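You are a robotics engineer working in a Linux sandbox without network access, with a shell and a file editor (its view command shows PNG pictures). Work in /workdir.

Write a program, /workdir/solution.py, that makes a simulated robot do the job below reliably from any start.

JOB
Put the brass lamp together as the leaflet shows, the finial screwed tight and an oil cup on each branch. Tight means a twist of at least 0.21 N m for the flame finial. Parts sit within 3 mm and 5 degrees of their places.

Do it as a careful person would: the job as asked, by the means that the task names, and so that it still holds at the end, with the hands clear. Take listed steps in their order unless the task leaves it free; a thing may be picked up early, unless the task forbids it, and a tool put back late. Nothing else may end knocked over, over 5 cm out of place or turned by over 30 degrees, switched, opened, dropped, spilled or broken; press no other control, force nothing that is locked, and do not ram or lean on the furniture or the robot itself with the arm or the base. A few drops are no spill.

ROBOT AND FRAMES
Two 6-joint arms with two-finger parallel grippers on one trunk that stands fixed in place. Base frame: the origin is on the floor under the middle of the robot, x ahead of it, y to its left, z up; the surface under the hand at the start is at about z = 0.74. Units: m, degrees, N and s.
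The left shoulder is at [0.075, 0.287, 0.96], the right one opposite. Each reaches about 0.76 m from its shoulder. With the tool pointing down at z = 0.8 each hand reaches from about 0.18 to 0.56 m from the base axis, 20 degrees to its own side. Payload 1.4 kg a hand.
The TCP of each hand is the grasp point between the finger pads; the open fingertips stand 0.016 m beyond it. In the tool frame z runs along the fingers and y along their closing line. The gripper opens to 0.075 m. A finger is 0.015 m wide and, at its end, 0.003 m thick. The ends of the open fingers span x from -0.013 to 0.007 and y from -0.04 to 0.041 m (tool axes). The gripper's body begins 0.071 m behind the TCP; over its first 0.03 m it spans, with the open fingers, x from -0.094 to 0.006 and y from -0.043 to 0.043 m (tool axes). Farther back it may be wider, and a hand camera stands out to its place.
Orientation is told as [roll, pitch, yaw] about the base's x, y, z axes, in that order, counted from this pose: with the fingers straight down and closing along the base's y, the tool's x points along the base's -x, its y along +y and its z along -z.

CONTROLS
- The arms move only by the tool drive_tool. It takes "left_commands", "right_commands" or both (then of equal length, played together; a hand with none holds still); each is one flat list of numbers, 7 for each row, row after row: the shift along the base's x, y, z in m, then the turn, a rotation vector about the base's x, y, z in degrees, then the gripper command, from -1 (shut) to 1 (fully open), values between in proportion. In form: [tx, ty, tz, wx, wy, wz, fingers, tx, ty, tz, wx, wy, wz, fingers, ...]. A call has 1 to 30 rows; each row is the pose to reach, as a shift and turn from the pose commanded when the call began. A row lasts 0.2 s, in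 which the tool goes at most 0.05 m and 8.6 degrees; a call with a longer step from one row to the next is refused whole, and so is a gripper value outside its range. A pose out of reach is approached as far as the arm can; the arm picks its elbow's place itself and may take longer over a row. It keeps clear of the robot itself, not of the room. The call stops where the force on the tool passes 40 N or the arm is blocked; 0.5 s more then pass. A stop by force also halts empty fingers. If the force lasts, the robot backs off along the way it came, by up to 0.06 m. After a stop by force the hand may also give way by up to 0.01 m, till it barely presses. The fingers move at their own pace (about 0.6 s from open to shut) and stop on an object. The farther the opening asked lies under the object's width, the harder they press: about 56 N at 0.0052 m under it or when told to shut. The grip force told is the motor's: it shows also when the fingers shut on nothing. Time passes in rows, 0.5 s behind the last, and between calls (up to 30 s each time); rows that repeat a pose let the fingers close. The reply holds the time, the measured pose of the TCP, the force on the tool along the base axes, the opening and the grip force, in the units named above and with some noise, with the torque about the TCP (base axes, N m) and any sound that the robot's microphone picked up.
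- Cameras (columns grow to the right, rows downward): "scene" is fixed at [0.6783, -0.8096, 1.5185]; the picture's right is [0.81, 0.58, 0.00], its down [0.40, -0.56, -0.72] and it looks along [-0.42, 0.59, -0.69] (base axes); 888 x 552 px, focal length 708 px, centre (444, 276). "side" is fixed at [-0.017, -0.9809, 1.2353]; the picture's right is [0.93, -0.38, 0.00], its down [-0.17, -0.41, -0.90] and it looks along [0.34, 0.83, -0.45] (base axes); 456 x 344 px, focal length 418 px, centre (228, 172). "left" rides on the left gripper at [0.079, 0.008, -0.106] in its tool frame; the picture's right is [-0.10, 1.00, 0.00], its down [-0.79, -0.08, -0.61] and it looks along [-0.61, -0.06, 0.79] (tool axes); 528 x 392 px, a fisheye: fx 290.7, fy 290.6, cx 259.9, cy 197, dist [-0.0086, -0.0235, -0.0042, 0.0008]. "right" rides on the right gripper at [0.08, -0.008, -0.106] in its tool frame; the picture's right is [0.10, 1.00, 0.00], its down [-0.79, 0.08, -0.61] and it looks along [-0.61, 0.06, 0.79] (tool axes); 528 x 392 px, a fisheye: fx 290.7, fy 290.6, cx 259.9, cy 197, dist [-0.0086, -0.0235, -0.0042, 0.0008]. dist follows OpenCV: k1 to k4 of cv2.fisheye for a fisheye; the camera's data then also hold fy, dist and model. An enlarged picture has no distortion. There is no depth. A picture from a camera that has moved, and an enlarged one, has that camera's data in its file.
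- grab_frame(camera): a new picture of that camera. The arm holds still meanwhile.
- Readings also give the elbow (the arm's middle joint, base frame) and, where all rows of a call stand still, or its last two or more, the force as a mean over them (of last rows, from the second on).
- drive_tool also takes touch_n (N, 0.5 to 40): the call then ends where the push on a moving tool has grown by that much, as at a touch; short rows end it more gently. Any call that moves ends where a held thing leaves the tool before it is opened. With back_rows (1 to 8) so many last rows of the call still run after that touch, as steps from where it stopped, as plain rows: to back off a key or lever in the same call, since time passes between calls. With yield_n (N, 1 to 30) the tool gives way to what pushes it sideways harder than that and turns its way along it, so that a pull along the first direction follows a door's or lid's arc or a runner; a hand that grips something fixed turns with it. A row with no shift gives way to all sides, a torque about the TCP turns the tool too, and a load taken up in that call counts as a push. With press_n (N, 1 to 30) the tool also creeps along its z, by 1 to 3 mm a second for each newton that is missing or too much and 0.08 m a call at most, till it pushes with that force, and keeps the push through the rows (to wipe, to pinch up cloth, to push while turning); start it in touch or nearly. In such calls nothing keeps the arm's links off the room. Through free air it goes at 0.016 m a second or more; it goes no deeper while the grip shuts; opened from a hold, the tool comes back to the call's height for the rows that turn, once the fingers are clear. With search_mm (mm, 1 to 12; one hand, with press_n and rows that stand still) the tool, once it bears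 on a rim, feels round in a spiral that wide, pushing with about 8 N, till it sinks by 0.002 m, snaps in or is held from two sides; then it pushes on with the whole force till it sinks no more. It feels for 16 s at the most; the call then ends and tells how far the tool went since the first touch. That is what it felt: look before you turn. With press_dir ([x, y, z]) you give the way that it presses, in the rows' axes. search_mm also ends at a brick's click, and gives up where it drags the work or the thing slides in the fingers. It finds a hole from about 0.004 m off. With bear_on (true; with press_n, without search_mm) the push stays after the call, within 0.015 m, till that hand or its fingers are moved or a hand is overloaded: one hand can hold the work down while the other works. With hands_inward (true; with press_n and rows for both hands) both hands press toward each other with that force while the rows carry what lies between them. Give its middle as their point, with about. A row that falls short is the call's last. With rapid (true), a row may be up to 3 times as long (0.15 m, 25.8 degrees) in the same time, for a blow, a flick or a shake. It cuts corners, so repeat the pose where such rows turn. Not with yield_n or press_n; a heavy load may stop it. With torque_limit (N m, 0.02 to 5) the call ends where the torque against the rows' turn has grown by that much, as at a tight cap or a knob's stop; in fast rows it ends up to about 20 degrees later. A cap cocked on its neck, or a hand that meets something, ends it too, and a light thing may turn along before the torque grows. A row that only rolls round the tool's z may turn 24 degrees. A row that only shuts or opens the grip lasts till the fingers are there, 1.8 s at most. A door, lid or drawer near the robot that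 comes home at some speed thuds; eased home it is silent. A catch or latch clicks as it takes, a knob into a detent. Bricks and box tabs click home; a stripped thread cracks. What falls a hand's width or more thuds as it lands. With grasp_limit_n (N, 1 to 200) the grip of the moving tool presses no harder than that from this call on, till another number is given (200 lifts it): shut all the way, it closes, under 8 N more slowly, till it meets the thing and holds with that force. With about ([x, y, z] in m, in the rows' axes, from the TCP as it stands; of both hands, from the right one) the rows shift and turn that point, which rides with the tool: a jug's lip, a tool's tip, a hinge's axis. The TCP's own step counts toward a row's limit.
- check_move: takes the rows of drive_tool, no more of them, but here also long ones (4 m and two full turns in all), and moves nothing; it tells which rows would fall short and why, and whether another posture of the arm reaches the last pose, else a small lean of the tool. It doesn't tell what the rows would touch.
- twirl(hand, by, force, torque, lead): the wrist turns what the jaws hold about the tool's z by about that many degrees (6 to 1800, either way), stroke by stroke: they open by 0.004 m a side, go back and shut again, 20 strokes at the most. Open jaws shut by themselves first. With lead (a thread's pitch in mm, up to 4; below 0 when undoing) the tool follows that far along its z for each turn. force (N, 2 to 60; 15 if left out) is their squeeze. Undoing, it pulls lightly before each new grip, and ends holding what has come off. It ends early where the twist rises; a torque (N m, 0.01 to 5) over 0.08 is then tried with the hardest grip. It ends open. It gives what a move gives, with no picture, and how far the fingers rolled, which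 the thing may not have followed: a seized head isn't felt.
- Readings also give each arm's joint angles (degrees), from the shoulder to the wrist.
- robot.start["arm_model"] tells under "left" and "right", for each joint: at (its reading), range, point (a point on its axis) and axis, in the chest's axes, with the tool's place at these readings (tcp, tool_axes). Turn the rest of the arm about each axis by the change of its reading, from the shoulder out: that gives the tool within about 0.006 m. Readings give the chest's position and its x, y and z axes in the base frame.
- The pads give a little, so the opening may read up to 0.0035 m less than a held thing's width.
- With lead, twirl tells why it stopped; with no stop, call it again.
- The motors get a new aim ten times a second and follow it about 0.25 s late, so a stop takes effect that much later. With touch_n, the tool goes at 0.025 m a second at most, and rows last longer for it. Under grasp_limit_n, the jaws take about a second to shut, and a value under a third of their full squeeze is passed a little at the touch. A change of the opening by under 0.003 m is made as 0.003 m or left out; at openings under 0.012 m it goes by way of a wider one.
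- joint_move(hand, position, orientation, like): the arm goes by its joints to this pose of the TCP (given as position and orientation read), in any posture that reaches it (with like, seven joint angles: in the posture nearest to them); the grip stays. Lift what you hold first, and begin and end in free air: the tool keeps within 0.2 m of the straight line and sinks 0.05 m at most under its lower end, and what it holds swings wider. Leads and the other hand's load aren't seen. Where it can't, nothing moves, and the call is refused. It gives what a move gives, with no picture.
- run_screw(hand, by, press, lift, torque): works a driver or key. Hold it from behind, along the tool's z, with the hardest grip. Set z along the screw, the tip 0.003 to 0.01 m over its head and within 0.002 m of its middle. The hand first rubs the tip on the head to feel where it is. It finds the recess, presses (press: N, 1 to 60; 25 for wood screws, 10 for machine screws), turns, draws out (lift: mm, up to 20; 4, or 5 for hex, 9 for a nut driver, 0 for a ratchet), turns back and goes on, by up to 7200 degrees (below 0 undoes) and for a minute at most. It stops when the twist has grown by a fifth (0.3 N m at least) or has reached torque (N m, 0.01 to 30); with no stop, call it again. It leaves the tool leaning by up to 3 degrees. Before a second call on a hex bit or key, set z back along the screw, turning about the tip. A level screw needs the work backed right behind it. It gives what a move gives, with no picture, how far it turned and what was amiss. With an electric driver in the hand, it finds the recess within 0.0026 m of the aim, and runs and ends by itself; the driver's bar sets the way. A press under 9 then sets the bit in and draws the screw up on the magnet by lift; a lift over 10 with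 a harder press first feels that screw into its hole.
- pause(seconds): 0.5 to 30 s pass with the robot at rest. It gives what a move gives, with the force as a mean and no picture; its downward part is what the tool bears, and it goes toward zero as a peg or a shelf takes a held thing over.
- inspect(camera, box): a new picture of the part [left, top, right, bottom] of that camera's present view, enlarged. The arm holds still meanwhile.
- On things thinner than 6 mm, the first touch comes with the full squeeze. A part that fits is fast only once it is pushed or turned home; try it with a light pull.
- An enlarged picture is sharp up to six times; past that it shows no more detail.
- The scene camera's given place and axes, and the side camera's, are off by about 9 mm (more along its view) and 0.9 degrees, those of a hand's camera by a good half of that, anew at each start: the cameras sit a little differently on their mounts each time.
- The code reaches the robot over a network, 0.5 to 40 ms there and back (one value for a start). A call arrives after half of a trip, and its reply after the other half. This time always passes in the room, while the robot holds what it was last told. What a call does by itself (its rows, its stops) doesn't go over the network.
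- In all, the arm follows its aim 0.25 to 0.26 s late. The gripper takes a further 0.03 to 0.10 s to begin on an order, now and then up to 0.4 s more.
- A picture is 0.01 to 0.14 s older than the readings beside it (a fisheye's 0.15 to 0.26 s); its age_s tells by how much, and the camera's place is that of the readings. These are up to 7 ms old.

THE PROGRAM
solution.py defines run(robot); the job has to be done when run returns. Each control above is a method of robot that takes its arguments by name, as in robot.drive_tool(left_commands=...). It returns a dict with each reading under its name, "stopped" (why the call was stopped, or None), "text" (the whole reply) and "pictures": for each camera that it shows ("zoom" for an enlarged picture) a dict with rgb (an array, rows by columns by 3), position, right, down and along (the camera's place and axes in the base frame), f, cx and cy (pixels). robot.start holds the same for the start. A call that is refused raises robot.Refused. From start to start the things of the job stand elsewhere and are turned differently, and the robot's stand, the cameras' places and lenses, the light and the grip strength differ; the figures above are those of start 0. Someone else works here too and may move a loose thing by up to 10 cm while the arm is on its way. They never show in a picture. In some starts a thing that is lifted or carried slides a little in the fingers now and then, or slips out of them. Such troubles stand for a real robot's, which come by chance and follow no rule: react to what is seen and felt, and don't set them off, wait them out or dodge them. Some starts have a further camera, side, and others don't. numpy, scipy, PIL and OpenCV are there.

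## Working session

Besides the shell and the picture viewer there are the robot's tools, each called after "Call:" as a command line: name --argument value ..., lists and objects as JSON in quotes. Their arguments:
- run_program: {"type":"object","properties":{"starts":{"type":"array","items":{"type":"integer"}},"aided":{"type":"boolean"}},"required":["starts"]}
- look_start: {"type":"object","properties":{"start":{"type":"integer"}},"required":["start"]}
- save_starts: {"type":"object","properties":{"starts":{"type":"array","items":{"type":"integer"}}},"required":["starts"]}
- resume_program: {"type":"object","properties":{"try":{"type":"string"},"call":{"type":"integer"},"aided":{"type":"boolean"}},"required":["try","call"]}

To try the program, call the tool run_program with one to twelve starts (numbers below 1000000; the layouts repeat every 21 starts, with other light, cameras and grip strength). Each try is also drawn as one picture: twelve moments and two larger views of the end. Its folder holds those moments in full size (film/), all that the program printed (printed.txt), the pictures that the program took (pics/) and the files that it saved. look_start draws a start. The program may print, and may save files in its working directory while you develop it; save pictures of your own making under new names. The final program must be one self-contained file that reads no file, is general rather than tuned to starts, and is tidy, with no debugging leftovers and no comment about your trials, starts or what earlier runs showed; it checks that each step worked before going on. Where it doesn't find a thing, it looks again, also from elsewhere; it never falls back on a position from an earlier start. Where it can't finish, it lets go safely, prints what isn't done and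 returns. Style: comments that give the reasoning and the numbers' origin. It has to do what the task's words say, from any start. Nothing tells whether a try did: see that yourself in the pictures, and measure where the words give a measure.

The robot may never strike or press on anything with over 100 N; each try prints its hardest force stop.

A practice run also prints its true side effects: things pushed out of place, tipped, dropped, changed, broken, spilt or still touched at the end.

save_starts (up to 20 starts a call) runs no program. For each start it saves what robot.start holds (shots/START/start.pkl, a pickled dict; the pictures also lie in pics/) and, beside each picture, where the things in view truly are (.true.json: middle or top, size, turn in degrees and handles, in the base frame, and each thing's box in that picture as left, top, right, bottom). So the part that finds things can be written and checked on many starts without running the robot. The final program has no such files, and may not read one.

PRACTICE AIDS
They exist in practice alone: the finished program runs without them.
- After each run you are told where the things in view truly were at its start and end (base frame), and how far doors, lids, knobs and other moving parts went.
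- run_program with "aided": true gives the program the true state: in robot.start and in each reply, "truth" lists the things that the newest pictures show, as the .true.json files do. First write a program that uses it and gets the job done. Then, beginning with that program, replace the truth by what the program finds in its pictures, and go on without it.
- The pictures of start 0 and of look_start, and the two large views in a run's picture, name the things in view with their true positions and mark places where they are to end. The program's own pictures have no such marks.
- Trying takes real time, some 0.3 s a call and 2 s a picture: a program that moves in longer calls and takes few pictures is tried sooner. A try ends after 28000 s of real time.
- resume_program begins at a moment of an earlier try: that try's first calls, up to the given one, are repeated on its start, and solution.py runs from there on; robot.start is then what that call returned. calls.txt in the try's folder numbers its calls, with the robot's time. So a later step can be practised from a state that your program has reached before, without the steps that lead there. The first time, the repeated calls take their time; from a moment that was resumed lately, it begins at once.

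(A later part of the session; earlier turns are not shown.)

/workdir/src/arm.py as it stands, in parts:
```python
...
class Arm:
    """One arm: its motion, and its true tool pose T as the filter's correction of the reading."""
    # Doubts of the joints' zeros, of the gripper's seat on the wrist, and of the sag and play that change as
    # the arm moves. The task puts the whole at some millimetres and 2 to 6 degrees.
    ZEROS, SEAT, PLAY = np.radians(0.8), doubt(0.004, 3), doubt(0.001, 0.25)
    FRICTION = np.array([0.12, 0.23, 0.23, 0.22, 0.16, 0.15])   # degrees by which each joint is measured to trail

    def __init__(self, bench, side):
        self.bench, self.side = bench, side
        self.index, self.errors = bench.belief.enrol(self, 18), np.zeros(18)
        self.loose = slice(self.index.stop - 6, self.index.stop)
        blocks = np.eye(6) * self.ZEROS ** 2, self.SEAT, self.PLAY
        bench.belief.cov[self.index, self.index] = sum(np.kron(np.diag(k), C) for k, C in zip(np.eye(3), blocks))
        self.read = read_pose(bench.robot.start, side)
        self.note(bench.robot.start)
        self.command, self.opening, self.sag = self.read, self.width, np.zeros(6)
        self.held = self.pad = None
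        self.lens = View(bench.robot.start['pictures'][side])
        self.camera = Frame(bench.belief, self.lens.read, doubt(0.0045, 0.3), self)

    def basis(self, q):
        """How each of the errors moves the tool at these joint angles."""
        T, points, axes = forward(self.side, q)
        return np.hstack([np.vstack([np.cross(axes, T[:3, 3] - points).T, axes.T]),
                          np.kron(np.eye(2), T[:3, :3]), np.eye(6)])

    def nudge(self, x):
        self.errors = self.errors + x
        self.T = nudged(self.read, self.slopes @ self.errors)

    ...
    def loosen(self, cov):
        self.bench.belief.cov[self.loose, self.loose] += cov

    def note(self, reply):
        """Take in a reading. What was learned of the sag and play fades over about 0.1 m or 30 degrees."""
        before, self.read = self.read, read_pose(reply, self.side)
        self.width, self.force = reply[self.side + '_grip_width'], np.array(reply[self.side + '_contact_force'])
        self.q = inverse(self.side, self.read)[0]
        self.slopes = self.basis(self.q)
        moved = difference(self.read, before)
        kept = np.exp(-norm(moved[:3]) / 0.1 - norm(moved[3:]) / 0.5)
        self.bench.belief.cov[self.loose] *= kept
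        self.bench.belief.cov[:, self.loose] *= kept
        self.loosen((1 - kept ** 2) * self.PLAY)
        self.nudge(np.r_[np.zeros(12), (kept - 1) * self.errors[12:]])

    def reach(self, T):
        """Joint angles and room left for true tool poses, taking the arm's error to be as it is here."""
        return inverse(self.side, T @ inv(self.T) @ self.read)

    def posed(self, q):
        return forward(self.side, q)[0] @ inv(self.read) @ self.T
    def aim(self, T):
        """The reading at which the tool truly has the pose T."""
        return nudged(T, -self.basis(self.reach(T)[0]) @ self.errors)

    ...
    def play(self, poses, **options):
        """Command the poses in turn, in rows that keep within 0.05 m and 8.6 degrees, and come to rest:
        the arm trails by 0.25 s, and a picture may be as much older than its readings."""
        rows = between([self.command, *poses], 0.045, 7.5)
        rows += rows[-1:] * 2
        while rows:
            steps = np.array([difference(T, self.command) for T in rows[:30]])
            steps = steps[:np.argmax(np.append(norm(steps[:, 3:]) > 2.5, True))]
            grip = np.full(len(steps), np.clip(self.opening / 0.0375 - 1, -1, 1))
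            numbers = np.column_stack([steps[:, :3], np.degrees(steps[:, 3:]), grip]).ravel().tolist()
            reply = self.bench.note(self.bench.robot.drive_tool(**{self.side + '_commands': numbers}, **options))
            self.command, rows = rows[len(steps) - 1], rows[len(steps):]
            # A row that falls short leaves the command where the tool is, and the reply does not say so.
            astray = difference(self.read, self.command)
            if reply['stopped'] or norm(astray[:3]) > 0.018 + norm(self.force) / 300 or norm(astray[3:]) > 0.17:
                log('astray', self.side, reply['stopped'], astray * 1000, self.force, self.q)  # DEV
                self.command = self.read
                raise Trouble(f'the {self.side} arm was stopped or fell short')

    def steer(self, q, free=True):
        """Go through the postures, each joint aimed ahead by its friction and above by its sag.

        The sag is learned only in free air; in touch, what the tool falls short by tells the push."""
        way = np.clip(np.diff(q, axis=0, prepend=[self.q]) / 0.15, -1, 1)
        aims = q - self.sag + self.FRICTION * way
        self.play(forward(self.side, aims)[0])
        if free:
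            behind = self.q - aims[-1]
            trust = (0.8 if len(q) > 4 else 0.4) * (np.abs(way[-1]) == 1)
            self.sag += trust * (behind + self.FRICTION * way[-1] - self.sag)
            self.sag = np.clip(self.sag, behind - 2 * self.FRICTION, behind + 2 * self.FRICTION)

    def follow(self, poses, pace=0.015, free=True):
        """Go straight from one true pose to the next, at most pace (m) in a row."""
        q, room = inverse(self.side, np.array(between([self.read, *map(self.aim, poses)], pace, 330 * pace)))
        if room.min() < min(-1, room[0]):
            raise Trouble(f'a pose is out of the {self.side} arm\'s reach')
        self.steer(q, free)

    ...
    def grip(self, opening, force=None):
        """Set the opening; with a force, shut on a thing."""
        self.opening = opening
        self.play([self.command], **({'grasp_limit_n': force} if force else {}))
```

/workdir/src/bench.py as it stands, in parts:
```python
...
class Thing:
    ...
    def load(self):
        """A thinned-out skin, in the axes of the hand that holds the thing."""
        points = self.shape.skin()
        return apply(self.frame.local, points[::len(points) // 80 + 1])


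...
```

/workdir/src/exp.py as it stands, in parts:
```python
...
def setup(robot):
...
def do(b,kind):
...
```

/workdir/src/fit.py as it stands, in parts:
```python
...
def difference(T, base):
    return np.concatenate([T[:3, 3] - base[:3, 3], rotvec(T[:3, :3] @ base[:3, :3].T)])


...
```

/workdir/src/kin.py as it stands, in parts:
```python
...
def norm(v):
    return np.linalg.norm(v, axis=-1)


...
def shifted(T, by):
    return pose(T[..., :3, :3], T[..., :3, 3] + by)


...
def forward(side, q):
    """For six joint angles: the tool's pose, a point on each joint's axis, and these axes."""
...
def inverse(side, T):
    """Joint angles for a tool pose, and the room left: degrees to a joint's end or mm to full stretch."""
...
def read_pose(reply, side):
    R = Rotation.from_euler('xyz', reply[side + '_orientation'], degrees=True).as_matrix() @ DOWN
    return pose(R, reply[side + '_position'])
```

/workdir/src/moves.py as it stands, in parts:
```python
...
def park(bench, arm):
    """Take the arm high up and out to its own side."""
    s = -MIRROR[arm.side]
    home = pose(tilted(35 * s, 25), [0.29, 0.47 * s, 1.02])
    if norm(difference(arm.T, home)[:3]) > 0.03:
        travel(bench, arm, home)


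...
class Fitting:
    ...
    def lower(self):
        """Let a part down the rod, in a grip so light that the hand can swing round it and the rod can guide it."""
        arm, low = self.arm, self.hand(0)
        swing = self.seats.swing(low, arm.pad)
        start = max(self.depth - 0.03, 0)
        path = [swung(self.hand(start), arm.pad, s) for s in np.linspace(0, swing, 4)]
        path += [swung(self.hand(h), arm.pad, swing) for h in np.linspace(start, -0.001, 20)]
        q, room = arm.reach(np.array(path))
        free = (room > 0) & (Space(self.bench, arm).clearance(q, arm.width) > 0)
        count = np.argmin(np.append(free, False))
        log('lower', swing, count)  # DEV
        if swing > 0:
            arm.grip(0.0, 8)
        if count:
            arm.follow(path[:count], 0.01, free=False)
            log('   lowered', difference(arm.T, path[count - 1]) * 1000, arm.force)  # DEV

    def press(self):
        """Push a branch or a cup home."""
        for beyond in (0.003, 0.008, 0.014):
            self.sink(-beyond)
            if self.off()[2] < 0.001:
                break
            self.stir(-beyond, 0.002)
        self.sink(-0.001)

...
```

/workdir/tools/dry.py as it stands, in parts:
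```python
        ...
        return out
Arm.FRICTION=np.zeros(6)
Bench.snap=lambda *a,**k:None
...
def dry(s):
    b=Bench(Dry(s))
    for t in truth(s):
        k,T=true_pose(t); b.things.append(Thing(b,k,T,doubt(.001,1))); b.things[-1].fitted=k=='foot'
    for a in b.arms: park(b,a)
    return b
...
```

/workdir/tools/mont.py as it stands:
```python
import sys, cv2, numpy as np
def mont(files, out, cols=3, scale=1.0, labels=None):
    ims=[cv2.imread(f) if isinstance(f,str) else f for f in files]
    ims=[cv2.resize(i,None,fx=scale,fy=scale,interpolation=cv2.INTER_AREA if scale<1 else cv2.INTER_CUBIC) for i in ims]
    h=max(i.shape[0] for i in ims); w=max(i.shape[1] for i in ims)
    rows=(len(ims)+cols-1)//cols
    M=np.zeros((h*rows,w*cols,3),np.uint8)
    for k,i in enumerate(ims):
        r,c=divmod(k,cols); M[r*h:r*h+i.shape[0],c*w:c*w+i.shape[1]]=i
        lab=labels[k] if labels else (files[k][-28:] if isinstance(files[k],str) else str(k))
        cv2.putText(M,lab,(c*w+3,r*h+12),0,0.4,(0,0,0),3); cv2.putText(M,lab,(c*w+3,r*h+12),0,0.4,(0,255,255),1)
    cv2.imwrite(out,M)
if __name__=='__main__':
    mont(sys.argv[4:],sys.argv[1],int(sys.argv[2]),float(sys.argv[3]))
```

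Call:
run_program --starts '[5]' --aided true

```text
start 5: the program ran to its end; ended at 87 s after 180 calls; force stops 0; side effects: none; picture: runs/015_start5/film.png
truly, at the start (base frame, m): lamp foot middle [0.528, 0.065, 0.849], turned -97.0 degrees; drip dish middle [0.485, 0.224, 0.75], turned -100.0 degrees; stout lamp stem middle [0.345, 0.487, 0.76], turned 14.0 degrees; branch ring middle [0.317, 0.06, 0.749], turned -8.0 degrees; slim lamp stem middle [0.341, 0.228, 0.765], turned -113.0 degrees; star oil bowl middle [0.437, 0.486, 0.753], turned -176.0 degrees; lamp bead middle [0.624, 0.316, 0.747], turned -127.0 degrees; lamp branch middle [0.588, -0.31, 0.748], turned 19.0 degrees; small oil cup middle [0.463, -0.362, 0.754], turned -148.0 degrees; lamp branch middle [0.47, -0.176, 0.767], turned -10.0 degrees; small oil cup middle [0.399, 0.091, 0.754], turned 98.0 degrees; lamp branch middle [0.635, -0.07, 0.753], turned 11.0 degrees; small oil cup middle [0.348, -0.201, 0.754], turned -109.0 degrees; lamp branch middle [0.345, -0.056, 0.748], turned 129.0 degrees; small oil cup middle [0.41, -0.084, 0.754], turned 33.0 degrees; flame finial middle [0.615, 0.206, 0.749], turned -76.0 degrees
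truly, at the end (base frame, m): lamp foot middle [0.528, 0.065, 0.849], turned -97.0 degrees; drip dish middle [0.485, 0.224, 0.75], turned -100.0 degrees; stout lamp stem middle [0.345, 0.487, 0.76], turned 14.0 degrees; branch ring middle [0.317, 0.06, 0.749], turned -8.0 degrees; slim lamp stem middle [0.341, 0.228, 0.765], turned -113.0 degrees; star oil bowl middle [0.437, 0.486, 0.753], turned -176.0 degrees; lamp bead middle [0.624, 0.316, 0.747], turned -127.0 degrees; lamp branch middle [0.588, -0.31, 0.748], turned 19.0 degrees; small oil cup middle [0.463, -0.362, 0.754], turned -148.0 degrees; lamp branch middle [0.47, -0.176, 0.767], turned -10.0 degrees; small oil cup middle [0.399, 0.091, 0.754], turned 98.0 degrees; lamp branch middle [0.635, -0.07, 0.753], turned 11.0 degrees; small oil cup middle [0.348, -0.201, 0.754], turned -109.0 degrees; lamp branch middle [0.345, -0.056, 0.748], turned 129.0 degrees; small oil cup middle [0.41, -0.084, 0.754], turned 33.0 degrees; flame finial middle [0.615, 0.206, 0.749], turned -76.0 degrees
```

```bash
cd /workdir; cat > /tmp/a.py <<'EOF'
import pickle,re,collections,sys
sys.path[:0]=['/workdir/src','/workdir/tools']
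from sim0 import *
np.set_printoptions(precision=2)
out,T,C,W=pickle.load(open('/workdir/runs/015_start5/o.pkl','rb'))
dq=np.array([o[0] for o in out]); e1=np.array([o[2] for o in out])@C[:3,:3]*1e3; e2=np.array([o[4] for o in out])@W[:3,:3]*1e3
print(np.array([o[1] for o in out]).mean(),np.array([o[3] for o in out]).mean())
print(e1[:,0]); print(e2[:,0])
for e in (e1[:,0],e1[:,1],e2[:,0],e2[:,1]):
    X=np.c_[np.clip(dq/.1,-1,1),np.ones(len(dq))]; c=np.linalg.lstsq(X,e,rcond=None)[0]; print('sd',e.std().round(2),'after',(e-X@c).std().round(2),c)
EOF
python /tmp/a.py
```

```text
0.8660989034175873 0.7871132051944733
[-2.63 -2.62 -0.06 -2.96 -2.65 -1.15 -0.15 -1.91 -0.86 -2.65 -2.19 -0.39 -2.29 -1.93  0.06 -0.21  0.04 -2.46 -1.87 -2.31 -2.58 -0.4   0.06 -2.68 -0.77 -2.7  -0.01 -2.34
 -2.15 -2.   -0.1  -2.22 -2.48 -1.55 -2.67 -2.54 -1.57 -0.47 -1.8  -0.08 -0.12 -2.54 -2.56 -2.93  0.13  0.12 -2.27 -0.31 -1.61 -2.45]
[ 3.52  3.37  3.02  3.42  3.46 -5.54  3.45  3.35  2.72  2.97 -4.56  3.17  2.99  3.4   2.75  3.11  3.36  3.37 -2.72  3.88  3.74 -1.83  3.12  3.78  3.39  3.2  -3.41  3.25
 -2.52  3.43  2.62  3.5   3.44 -3.3   3.62  3.71 -4.7   3.09  3.89  2.93  2.56  3.28  2.96  3.47  3.    3.06 -0.95  2.91  3.42  3.3 ]
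sd 1.08 after 0.53 [-0.68  0.15  0.04 -0.11  0.1  -0.53 -1.53]
sd 0.39 after 0.35 [ 0.14 -0.04 -0.11  0.02 -0.13  0.14 -0.03]
sd 2.6 after 2.08 [ 1.67  1.33  0.46 -0.02 -0.08 -0.58  1.96]
sd 2.36 after 1.88 [ 1.3   1.44  0.46  0.02 -0.15 -0.39  8.38]
```

```bash
cd /workdir; cat >> /tmp/a.py <<'EOF'
print()
e=e1[:,0]; q=inverse('left',T)[0]; _,P,A=forward('left',q); tip=np.array([.528,.065,.945])
print('mm per deg',(np.cross(A,tip-P)@C[:3,0])*np.pi/180*1e3)
def play(d,b):
    s=0;o=[]
    for x in d: s=np.clip(s-x,-b,b); o.append(s)
    return np.array(o)
for j in range(6):
    r=[]
    for b in (.02,.05,.1,.15,.2,.3,.5):
        X=np.c_[play(dq[:,j],b),np.ones(len(e))]; c=np.linalg.lstsq(X,e,rcond=None)[0]; r.append(((e-X@c).std(),b,c[0]))
    print(j,np.array(sorted(r)[:2]))
i=np.argsort(dq[:,0]); print(np.c_[dq[i,0],e[i]].T)
EOF
python /tmp/a.py | tail -24
```

```text
[ 3.52  3.37  3.02  3.42  3.46 -5.54  3.45  3.35  2.72  2.97 -4.56  3.17  2.99  3.4   2.75  3.11  3.36  3.37 -2.72  3.88  3.74 -1.83  3.12  3.78  3.39  3.2  -3.41  3.25
 -2.52  3.43  2.62  3.5   3.44 -3.3   3.62  3.71 -4.7   3.09  3.89  2.93  2.56  3.28  2.96  3.47  3.    3.06 -0.95  2.91  3.42  3.3 ]
sd 1.08 after 0.53 [-0.68  0.15  0.04 -0.11  0.1  -0.53 -1.53]
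sd 0.39 after 0.35 [ 0.14 -0.04 -0.11  0.02 -0.13  0.14 -0.03]
sd 2.6 after 2.08 [ 1.67  1.33  0.46 -0.02 -0.08 -0.58  1.96]
sd 2.36 after 1.88 [ 1.3   1.44  0.46  0.02 -0.15 -0.39  8.38]

mm per deg [ 9.11 -0.65 -0.65 -0.31 -3.26  1.22]
0 [[0.2  0.15 8.41]
 [0.28 0.2  6.68]]
1 [[ 1.03  0.15 -2.37]
 [ 1.03  0.1  -3.35]]
2 [[1.05 0.1  2.38]
 [1.05 0.15 1.57]]
3 [[ 1.07  0.5  -0.15]
 [ 1.07  0.3  -0.11]]
4 [[ 0.79  0.1   9.31]
 [ 0.81  0.05 16.33]]
5 [[ 0.74  0.05 19.35]
 [ 0.76  0.02 39.77]]
[[-0.69 -0.67 -0.56 -0.35 -0.35 -0.34 -0.32 -0.28 -0.24 -0.22 -0.21 -0.2  -0.2  -0.19 -0.17 -0.16 -0.13 -0.11 -0.1  -0.08 -0.08 -0.04 -0.02 -0.02 -0.02  0.02  0.08
   0.11  0.13  0.14  0.14  0.16  0.17  0.18  0.18  0.19  0.24  0.25  0.25  0.25  0.26  0.26  0.27  0.31  0.32  0.38  0.39  0.59  0.62  2.42]
 [-0.01  0.13  0.06 -0.08  0.06 -0.15 -0.06  0.04 -0.31 -1.15 -0.4  -0.1  -0.77 -0.39 -0.47 -1.55 -0.86 -1.57 -0.12 -2.19 -1.87 -1.93 -2.    0.12 -2.15 -0.21 -2.48
  -2.56 -2.54 -2.62 -2.45 -1.8  -2.31 -2.58 -1.61 -2.65 -2.93 -2.65 -1.91 -2.22 -2.67 -2.29 -2.27 -2.54 -2.7  -2.96 -2.34 -2.68 -2.46 -2.63]]
```

```bash
cd /workdir; python - <<'EOF'
p='/workdir/src/arm.py'; s=open(p).read()
s=s.replace("    FRICTION = np.array([0.12, 0.23, 0.23, 0.22, 0.16, 0.15])   # degrees by which each joint is measured to trail\n",
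"""    # Degrees by which each link is measured to trail its aim. In the first joint, which no weight holds to one
    # side, part of that is backlash: the readings do not show it, though it is 2.5 mm at the tool.
    FRICTION, BACKLASH = np.array([0.27, 0.23, 0.23, 0.22, 0.16, 0.15]), 0.15
""")
s=s.replace("""        self.read = read_pose(bench.robot.start, side)
        self.note(bench.robot.start)
        self.command, self.opening, self.sag = self.read, self.width, np.zeros(6)""","""        self.read = self.command = read_pose(bench.robot.start, side)
        self.swivel = inverse(side, self.read)[0][0]
        self.note(bench.robot.start)
        self.opening, self.sag = self.width, np.zeros(6)""")
a=s.index("        before, self.read = self.read, read_pose"); b=s.index("    def reach(")
s=s[:a]+'''        self.width, self.force = reply[self.side + '_grip_width'], np.array(reply[self.side + '_contact_force'])
        self.q = inverse(self.side, read_pose(reply, self.side))[0]
        self.q[0] = self.swivel = np.clip(self.swivel, self.q[0] - self.BACKLASH, self.q[0] + self.BACKLASH)
        before, self.read = self.read, forward(self.side, self.q)[0]
        self.slopes = self.basis(self.q)
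        moved = difference(self.read, before)
        moved = norm(moved[:3]) / 0.1 + norm(moved[3:]) / 0.5
        kept = np.exp(-moved)
        self.bench.belief.cov[self.loose] *= kept
        self.bench.belief.cov[:, self.loose] *= kept
        backlash = self.slopes[:, 0] * np.radians(self.BACKLASH) * (min(moved / 0.01, 1) * 0.3 + 0.5 * (1 - kept))
        self.loosen((1 - kept ** 2) * self.PLAY + np.outer(backlash, backlash))
        self.nudge(np.r_[np.zeros(12), (kept - 1) * self.errors[12:]])

'''+s[b:]
s=s.replace("""                self.command = self.read
""","""                self.command = read_pose(reply, self.side)
""")
s=s.replace("""        self.play(forward(self.side, aims)[0])
""","""        for swivel in q[:, 0]:
            self.swivel = np.clip(self.swivel, swivel - self.BACKLASH, swivel + self.BACKLASH)
        self.play(forward(self.side, aims)[0])
""")
open(p,'w').write(s)
p='/workdir/src/moves.py'; s=open(p).read()
a=s.index("        if swing > 0:\n            arm.grip(0.0, 8)"); b=s.index("    def press(")
s=s[:a]+'''        try:
            if swing > 0:
                arm.grip(0.0, 14)
            aside = np.zeros(3)
            for stage in np.split(np.array(path[:count]), [4, 11, 18]):
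                if len(stage):
                    arm.follow(shifted(stage, aside), 0.01, free=False)
                    log('   lowered', difference(arm.T, stage[-1]) * 1000, aside * 1000, arm.force)  # DEV
                    aside = (arm.T - stage[-1])[:3, 3] * [1, 1, 0]      # where the rod pushes the hand, it gives way
        except Trouble:
            pass    # a part that slips out now is on the rod already; whether it is down is looked at next

'''+s[b:]
open(p,'w').write(s)
p='/workdir/tools/dry.py'; s=open(p).read()
s=s.replace("Arm.FRICTION=np.zeros(6)","Arm.FRICTION=np.zeros(6); Arm.BACKLASH=0")
open(p,'w').write(s)
p='/workdir/src/exp.py'; s=open(p).read()
s+='''def guarded(f):
    def run(robot):
        import traceback
        try: f(robot)
        except Exception: log('CRASH',traceback.format_exc()[-900:]); print('crash')
    return run
'''
open(p,'w').write(s)
EOF
cat > solution.py <<'EOF'
import sys; sys.path.insert(0,'/workdir/src')
from exp import *
@guarded
def run(robot):
    b=setup(robot)
    for kind in ('dish','stout','ring','slim','branch','branch','bowl','bead'): do(b,kind)
    for a in b.arms: park(b,a)
EOF
cd tools; python dry.py 0
```

```text
0 28s 208 di 0.9 st 0.7 ri 1.0 sl 0.4 br 2.0 br 2.5 br inf[] br inf[] bo 0.4 be 1.3 fi 1.1[] cu 0.3 cu 0.3 cu 0.4 cu 0.6
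```

Call:
run_program --starts '[5,0]' --aided true

```text
start 5: the program ran to its end; ended at 191 s after 125 calls; force stops 0; side effects: lp hub is still touched; picture: runs/016_start5/film.png
truly, at the start (base frame, m): lamp foot middle [0.528, 0.065, 0.849], turned -97.0 degrees; drip dish middle [0.485, 0.224, 0.75], turned -100.0 degrees; stout lamp stem middle [0.345, 0.487, 0.76], turned 14.0 degrees; branch ring middle [0.317, 0.06, 0.749], turned -8.0 degrees; slim lamp stem middle [0.341, 0.228, 0.765], turned -113.0 degrees; star oil bowl middle [0.437, 0.486, 0.753], turned -176.0 degrees; lamp bead middle [0.624, 0.316, 0.747], turned -127.0 degrees; lamp branch middle [0.588, -0.31, 0.748], turned 19.0 degrees; small oil cup middle [0.463, -0.362, 0.754], turned -148.0 degrees; lamp branch middle [0.47, -0.176, 0.767], turned -10.0 degrees; small oil cup middle [0.399, 0.091, 0.754], turned 98.0 degrees; lamp branch middle [0.635, -0.07, 0.753], turned 11.0 degrees; small oil cup middle [0.348, -0.201, 0.754], turned -109.0 degrees; lamp branch middle [0.345, -0.056, 0.748], turned 129.0 degrees; small oil cup middle [0.41, -0.084, 0.754], turned 33.0 degrees; flame finial middle [0.615, 0.206, 0.749], turned -76.0 degrees
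truly, at the end (base frame, m): lamp foot middle [0.533, -0.009, 0.861], turned -89.0 degrees; drip dish middle [0.533, -0.019, 0.803], turned -89.0 degrees; stout lamp stem middle [0.533, -0.014, 0.832], turned 38.0 degrees; branch ring middle [0.535, 0.009, 0.959], turned -76.0 degrees; slim lamp stem middle [0.341, 0.228, 0.765], turned -113.0 degrees; star oil bowl middle [0.437, 0.486, 0.753], turned -176.0 degrees; lamp bead middle [0.624, 0.316, 0.747], turned -127.0 degrees; lamp branch middle [0.589, -0.313, 0.748], turned 25.0 degrees; small oil cup middle [0.463, -0.362, 0.754], turned -148.0 degrees; lamp branch middle [0.45, -0.23, 0.765], turned -58.0 degrees; small oil cup middle [0.399, 0.091, 0.754], turned 98.0 degrees; lamp branch middle [0.641, -0.089, 0.748], turned 31.0 degrees; small oil cup middle [0.348, -0.201, 0.754], turned -109.0 degrees; lamp branch middle [0.345, -0.056, 0.748], turned 129.0 degrees; small oil cup middle [0.41, -0.084, 0.754], turned 33.0 degrees; flame finial middle [0.615, 0.206, 0.749], turned -76.0 degrees
crash

start 0: the program ran to its end; ended at 185 s after 124 calls; force stops 0; side effects: lp hub is still touched; picture: runs/016_start0/film.png
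truly, at the start (base frame, m): lamp foot middle [0.293, -0.113, 0.849], turned 173.0 degrees; drip dish middle [0.48, 0.073, 0.75], turned -162.0 degrees; stout lamp stem middle [0.252, 0.227, 0.76], turned -108.0 degrees; branch ring middle [0.364, 0.075, 0.749], turned 166.0 degrees; slim lamp stem middle [0.486, -0.074, 0.765], turned 49.0 degrees; star oil bowl middle [0.413, 0.248, 0.753], turned -13.0 degrees; lamp bead middle [0.301, 0.322, 0.747], turned 110.0 degrees; lamp branch middle [0.587, -0.21, 0.748], turned -106.0 degrees; small oil cup middle [0.49, -0.145, 0.754], turned -30.0 degrees; lamp branch middle [0.486, -0.243, 0.748], turned -54.0 degrees; small oil cup middle [0.239, -0.256, 0.754], turned 56.0 degrees; lamp branch middle [0.335, -0.224, 0.753], turned 179.0 degrees; small oil cup middle [0.29, -0.555, 0.754], turned 54.0 degrees; lamp branch middle [0.547, -0.363, 0.748], turned -45.0 degrees; small oil cup middle [0.239, -0.427, 0.754], turned -44.0 degrees; flame finial middle [0.514, 0.255, 0.749], turned 170.0 degrees
truly, at the end (base frame, m): lamp foot middle [0.304, -0.063, 0.858], turned 170.0 degrees; drip dish middle [0.306, -0.057, 0.799], turned 161.0 degrees; stout lamp stem middle [0.305, -0.06, 0.829], turned -116.0 degrees; branch ring middle [0.301, -0.073, 0.937], turned 175.0 degrees; slim lamp stem middle [0.486, -0.074, 0.765], turned 49.0 degrees; star oil bowl middle [0.413, 0.248, 0.753], turned -13.0 degrees; lamp bead middle [0.301, 0.322, 0.747], turned 110.0 degrees; lamp branch middle [0.587, -0.21, 0.748], turned -106.0 degrees; small oil cup middle [0.49, -0.145, 0.754], turned -30.0 degrees; lamp branch middle [0.486, -0.243, 0.748], turned -54.0 degrees; small oil cup middle [0.239, -0.256, 0.754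], turned 56.0 degrees; lamp branch middle [0.335, -0.224, 0.753], turned 179.0 degrees; small oil cup middle [0.29, -0.555, 0.754], turned 54.0 degrees; lamp branch middle [0.547, -0.363, 0.748], turned -45.0 degrees; small oil cup middle [0.239, -0.427, 0.754], turned -44.0 degrees; flame finial middle [0.514, 0.255, 0.749], turned 170.0 degrees
crash
```

```bash
cd /workdir; for s in 5 0; do grep -v "settle\|^ *File\|^ *[~^]*$" runs/016_start$s/log.txt | awk '/PLAN ring/{f=1} f||/lower|seated|off|sink/' | cut -c1-150 | head -52; echo; done
```

```text
  32 off [ -8.4   2.  196.4   0.5   0.8  -0.3] sd [ 5.   6.3  3.1  3.1  3.1 20.9]
  38 off [  0.1   0.2 180.8   0.2   0.1  -0.1] sd [ 3.6  4.6  2.1  2.9  2.8 20.3]
  39    sink 171.5 [  2.4  -1.1 174.8  -0.1  -0.4  -0.1] [ 0.1 -0.4 -1. ]
  41    sink 171.5 [  2.5  -1.1 169.1   0.   -0.1  -0. ] [ 1.3 -0.8 -1.6]
  41 lower 15.92 24
  43    lowered [-0.  -1.2 -3.7  0.9  6.4 -6. ] [0. 0. 0.] [ 0.5 -1.2 -0.6]
  44    lowered [-0.1 -0.5 -2.6 -0.6  4.7  0. ] [-0.  -1.2 -0. ] [ 1.1 -0.2 -0.9]
  45    lowered [-0.6 -0.5 -2.3 -2.5  3.5 -0. ] [-0.1 -0.5 -0. ] [-0.5  0.7 -1.1]
  46    lowered [-0.4 -1.5  4.6 -4.8 -2.9 -6.9] [-0.6 -0.5 -0. ] [-4.5  2.5  3.6]
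  49 seated [True, None] [ 0.  -0.2  2.3  0.3 -0.3  0. ]
  65 off [ -6.3   7.1 171.6   1.3   1.4  -0.3] sd [ 2.6  2.9  2.4  5.2  4.6 21.5]
  71 off [ -0.1  -0.3 159.6   0.2   0.1   0.3] sd [ 2.   2.2  2.3  4.2  3.9 21. ]
  72    sink 151.5 [  0.5  -1.  154.4  -0.   -0.1   0.2] [ 0.3 -0.5 -1.4]
  72 lower 14.81 24
  74    lowered [-0.6  0.1 -1.4  8.2  9.5 -2.2] [0. 0. 0.] [ 0.3 -0.5 -0.9]
  77 seated [None, None] [ 0. -0.  0. -0.  0.  0.]
  77 PLAN ring 0.98 right 194 3
  81    fit#32 right ring q 1.00 sur 22 share 1.00 [4.4 6.5 3.2] 
  83    fit#33 right ring q 0.96 sur 4 share 1.00 [2.  0.7 0.6] 
  86 before close [ 0.4  0.1  0.5  3.4 -2.4  2.7]
  87 closed 57.1 58.0
  89    fit#34 right ring q 0.98 sur 0 share 0.80 [-0.2  0.6 -0.2] 
  89 in hand 57.1 [-0.2  0.2  0.7  0.   0.8  0.1]
  90 watch -48 5 0.22
  92    fit#35 right tip q 0.90 sur 2 share 1.00 [-1.2  1.1  1.5] 
  92    fit#36 right ring q 0.98 sur 0 share 0.84 [0.  0.1 0.2] 
  93    fit#37 left tip q 0.85 sur 1 share 1.00 [-0.6 -0.6 -0.4] 
  93    fit#38 left ring q 1.00 sur 6 share 0.77 [-1.3 -2.6 -0.1] 
  93 off [ -2.5  -4.9 128.6  -0.6   1.5  -0.1] sd [ 2.4  2.6  2.2  3.3  3.3 21.4]
  98    fit#39 right tip q 0.94 sur 1 share 0.87 [ 0.5 -0.8 -0.2] 
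  98    fit#40 right ring q 0.98 sur 0 share 0.85 [0.1 0.2 0.1] 
  99    fit#41 left tip q 0.91 sur 1 share 0.92 [-0.1 -0.1 -0. ] 
  99    fit#42 left ring q 1.00 sur 1 share 0.77 [-0.4 -0.5 -0.1] 
  99 off [ -0.8   1.1 121.7   0.2   0.    0.2] sd [ 2.   2.1  2.   2.8  2.7 20.4]
 101    fit#43 right tip q 0.93 sur 0 share 0.87 [-0.2  0.2 -0. ] 
 101    fit#44 right ring q 0.97 sur 0 share 0.85 [0.1 0.1 0. ] 
 102    fit#45 left tip q 0.85 sur 0 share 0.92 [0. 0. 0.] 
 102    fit#46 left ring q 1.00 sur 1 share 0.76 [-0.1 -0.1 -0.2] 
 102 off [ -0.   -0.6 121.4  -0.1  -0.   -0.2] sd [ 1.9  2.   1.9  2.7  2.6 17.8]
 103    sink 111.5 [ -0.5   0.3 111.7   0.    0.1  -0. ] [ 0.3  0.9 -2.3]
 103 lower 10.4 24
 105    lowered [  1.    2.7  18.3  23.  -31.2  -0.4] [0. 0. 0.] [0.  0.1 0.4]
 106    lowered [  6.3   7.   44.   57.6 -72.9  -1.3] [1.  2.7 0. ] [-6.8 -4.8  5.6]
 107 astray right None [  15.6    8.3   58.8   87.8 -116.4   -3.5] [-7.2 -4.9  7.1] [ 36.8  36.5  89.7 -16.5  87.8   0.3]
 108 astray right None [ -9.1  -8.7 -46.  -73.   98.   -1.7] [-0.7  0.   0.7] [ 36.8  39.3  90.3 -12.8  87.8   0.3]
 108 TROUBLE the right arm was stopped or fell short
 111 PLAN ring 0.2 right 340 2
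 114    fit#47 right ring q 0.95 sur 6 share 1.00 [ 4.7  2.2 -1.2] 
 118    fit#48 right ring q 0.97 sur 2 share 0.75 [ 0.1  1.5 -0.4] 
 121 before close [-0.8  0.7 -1.7 -1.7  1.5  1.4]
 122 closed 57.4 58.0
 124    fit#49 right ring q 0.82 sur 0 share 0.82 [0.3 0.7 0.2] 

  32 off [ -0.9  -0.6 191.1   1.1   0.3  -0.5] sd [ 4.   2.7  2.6  3.4  3.6 19.4]
  36 off [  0.8   1.  181.4   0.2  -0.    0.4] sd [ 3.2  2.1  2.6  3.1  3.2 16.7]
  39 off [ -0.1   0.2 181.2  -0.2   0.1   0.1] sd [ 2.9  1.9  2.3  3.   2.9 15.1]
  40    sink 171.5 [ -0.2   0.4 172.8  -0.5  -0.2  -0.1] [ 0.1  0.2 -1.4]
  40 lower 15.44 24
  42    lowered [-0.5  0.8 -0.3  5.7  1.2  1.4] [0. 0. 0.] [-0.1 -3.4 -1.9]
  43    lowered [-1.4  0.5  1.1 -3.4  0.7 -3.7] [-0.5  0.8 -0. ] [-0.1  0.1 -1.2]
  44    lowered [-1.   0.6  4.  -8.7 -3.  -2.2] [-1.4  0.5  0. ] [ 0.8 -0.1 -1.5]
  45    lowered [-0.3  0.2  3.3 -9.  -2.2  0.7] [-1.   0.6  0. ] [-1.4  1.6  0.3]
  48 seated [True, None] [-0.1 -0.1  0.6 -0.5  0.1  0. ]
  63 off [ -3.9   3.1 168.9   2.    1.2   0. ] sd [ 2.1  2.5  2.3  4.9  4.2 21.4]
  69 off [ -1.    1.2 160.6   0.3   0.2  -0. ] sd [ 1.7  2.   2.2  4.   3.6 20.9]
  73 off [  0.1  -0.2 161.6   0.   -0.    0.1] sd [ 1.7  1.9  2.   3.8  3.4 20.5]
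  74    sink 151.5 [ -0.5   0.8 149.8   0.2  -0.   -0.2] [-0.6  0.4 -1.9]
  74 lower 16.23 24
  76    lowered [ 0.4  0.6 -2.2  5.3  1.5 -4.7] [0. 0. 0.] [ 0.2 -1.8 -1.9]
  77    lowered [ 0.4  0.9 -0.9 -0.2  0.1 -2.7] [ 0.4  0.6 -0. ] [-0.3 -1.  -1.1]
  78    lowered [ 1.   1.2  0.6 -2.1 -1.6  0.3] [ 0.4  0.9 -0. ] [ 0.9 -1.  -0.8]
  79    lowered [ 1.   0.6  2.3 -5.8 -1.3 -1.5] [1.  1.2 0. ] [-0.7 -0.6 -0.3]
  82 seated [True, None] [0.  0.  0.4 0.2 0.3 0. ]
  82 PLAN ring 0.96 left 770 23
  86    fit#41 left ring q 1.00 sur 6 share 1.00 [-0.3  1.9 -1.1] 
  88    fit#42 left ring q 0.95 sur 1 share 1.00 [-0.9 -0.5  0. ] 
  90 before close [-0.2  0.8 -0.   1.1  5.9  0.4]
  91 closed 57.3 58.0
  93    fit#43 left ring q 0.97 sur 0 share 0.87 [ 0.1 -0.  -0.3] 
  93 in hand 57.3 [-0.7  0.1  0.6 -0.3  0.5  0.2]
  94 watch 12 5 0.22
  96    fit#44 left tip q 0.98 sur 1 share 1.00 [1.  0.  0.4] 
  96    fit#45 left ring q 0.97 sur 0 share 0.87 [ 0.  -0.1  0. ] 
  97    fit#46 right tip q 0.86 sur 1 share 1.00 [-0.3 -0.7 -1.4] 
  97    fit#47 right ring q 1.00 sur 15 share 0.78 [ 1.9  0.1 -1.4] 
  97 off [ -7.1   5.1 125.8   1.7   1.5   0.3] sd [ 2.6  2.5  2.2  3.3  3.3 21.8]
 102    fit#48 left tip q 0.95 sur 0 share 0.87 [ 0.   0.  -0.1] 
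 102    fit#49 left ring q 0.96 sur 0 share 0.86 [-0.  -0.1  0. ] 
 103    fit#50 right tip q 0.88 sur 1 share 1.00 [0.  0.2 0.1] 
 103    fit#51 right ring q 1.00 sur 3 share 0.76 [ 0.1  0.2 -0.6] 
 103 off [ -0.    0.1 121.8  -0.1   0.1   1. ] sd [ 2.2  2.   2.1  2.9  3.  20.1]
 104    sink 111.5 [  0.4  -1.  112.3  -0.    0.2   0.1] [ 0.4  0.4 -2. ]
 104 lower 10.33 24
 106    lowered [ -0.4  -0.4  17.2 -30.6  -2.9 -11.5] [0. 0. 0.] [-2.5  3.4  2.2]
 107    lowered [   2.4  -11.6   44.7 -112.5  -38.8  -29.9] [-0.4 -0.4  0. ] [-3.1  8.4  7.4]
 108 astray left None [   4.8  -21.    63.2 -173.1  -83.1  -43. ] [-1.9  5.9  9.7] [ 51.5  17.2 120.1 -28.8  56.6 -16.2]
 109 astray left None [ -3.6  15.8 -50.8 143.8  75.1  40.7] [ 0.2 -0.3  1.8] [ 51.5  20.  121.2 -23.1  59.6 -17. ]
 109 TROUBLE the left arm was stopped or fell short
 113 PLAN ring 0.29 left 340 0
 116    fit#52 left ring q 0.95 sur 1 share 1.00 [0.6 2.  0.5] 
 118    fit#53 left ring q 0.98 sur 2 share 0.76 [-0.6 -0.6  0.8] 
 120 before close [ 0.3 -0.5 -0.4  2.7  2.8  0.9]
 121 closed 57.5 58.0
 123    fit#54 left ring q 0.81 sur 0 share 0.82 [-0.1  0.5  0.1] 
 123 in hand 57.5 [-0.7  0.  -0.8  0.2 -1.6  0.1]
```

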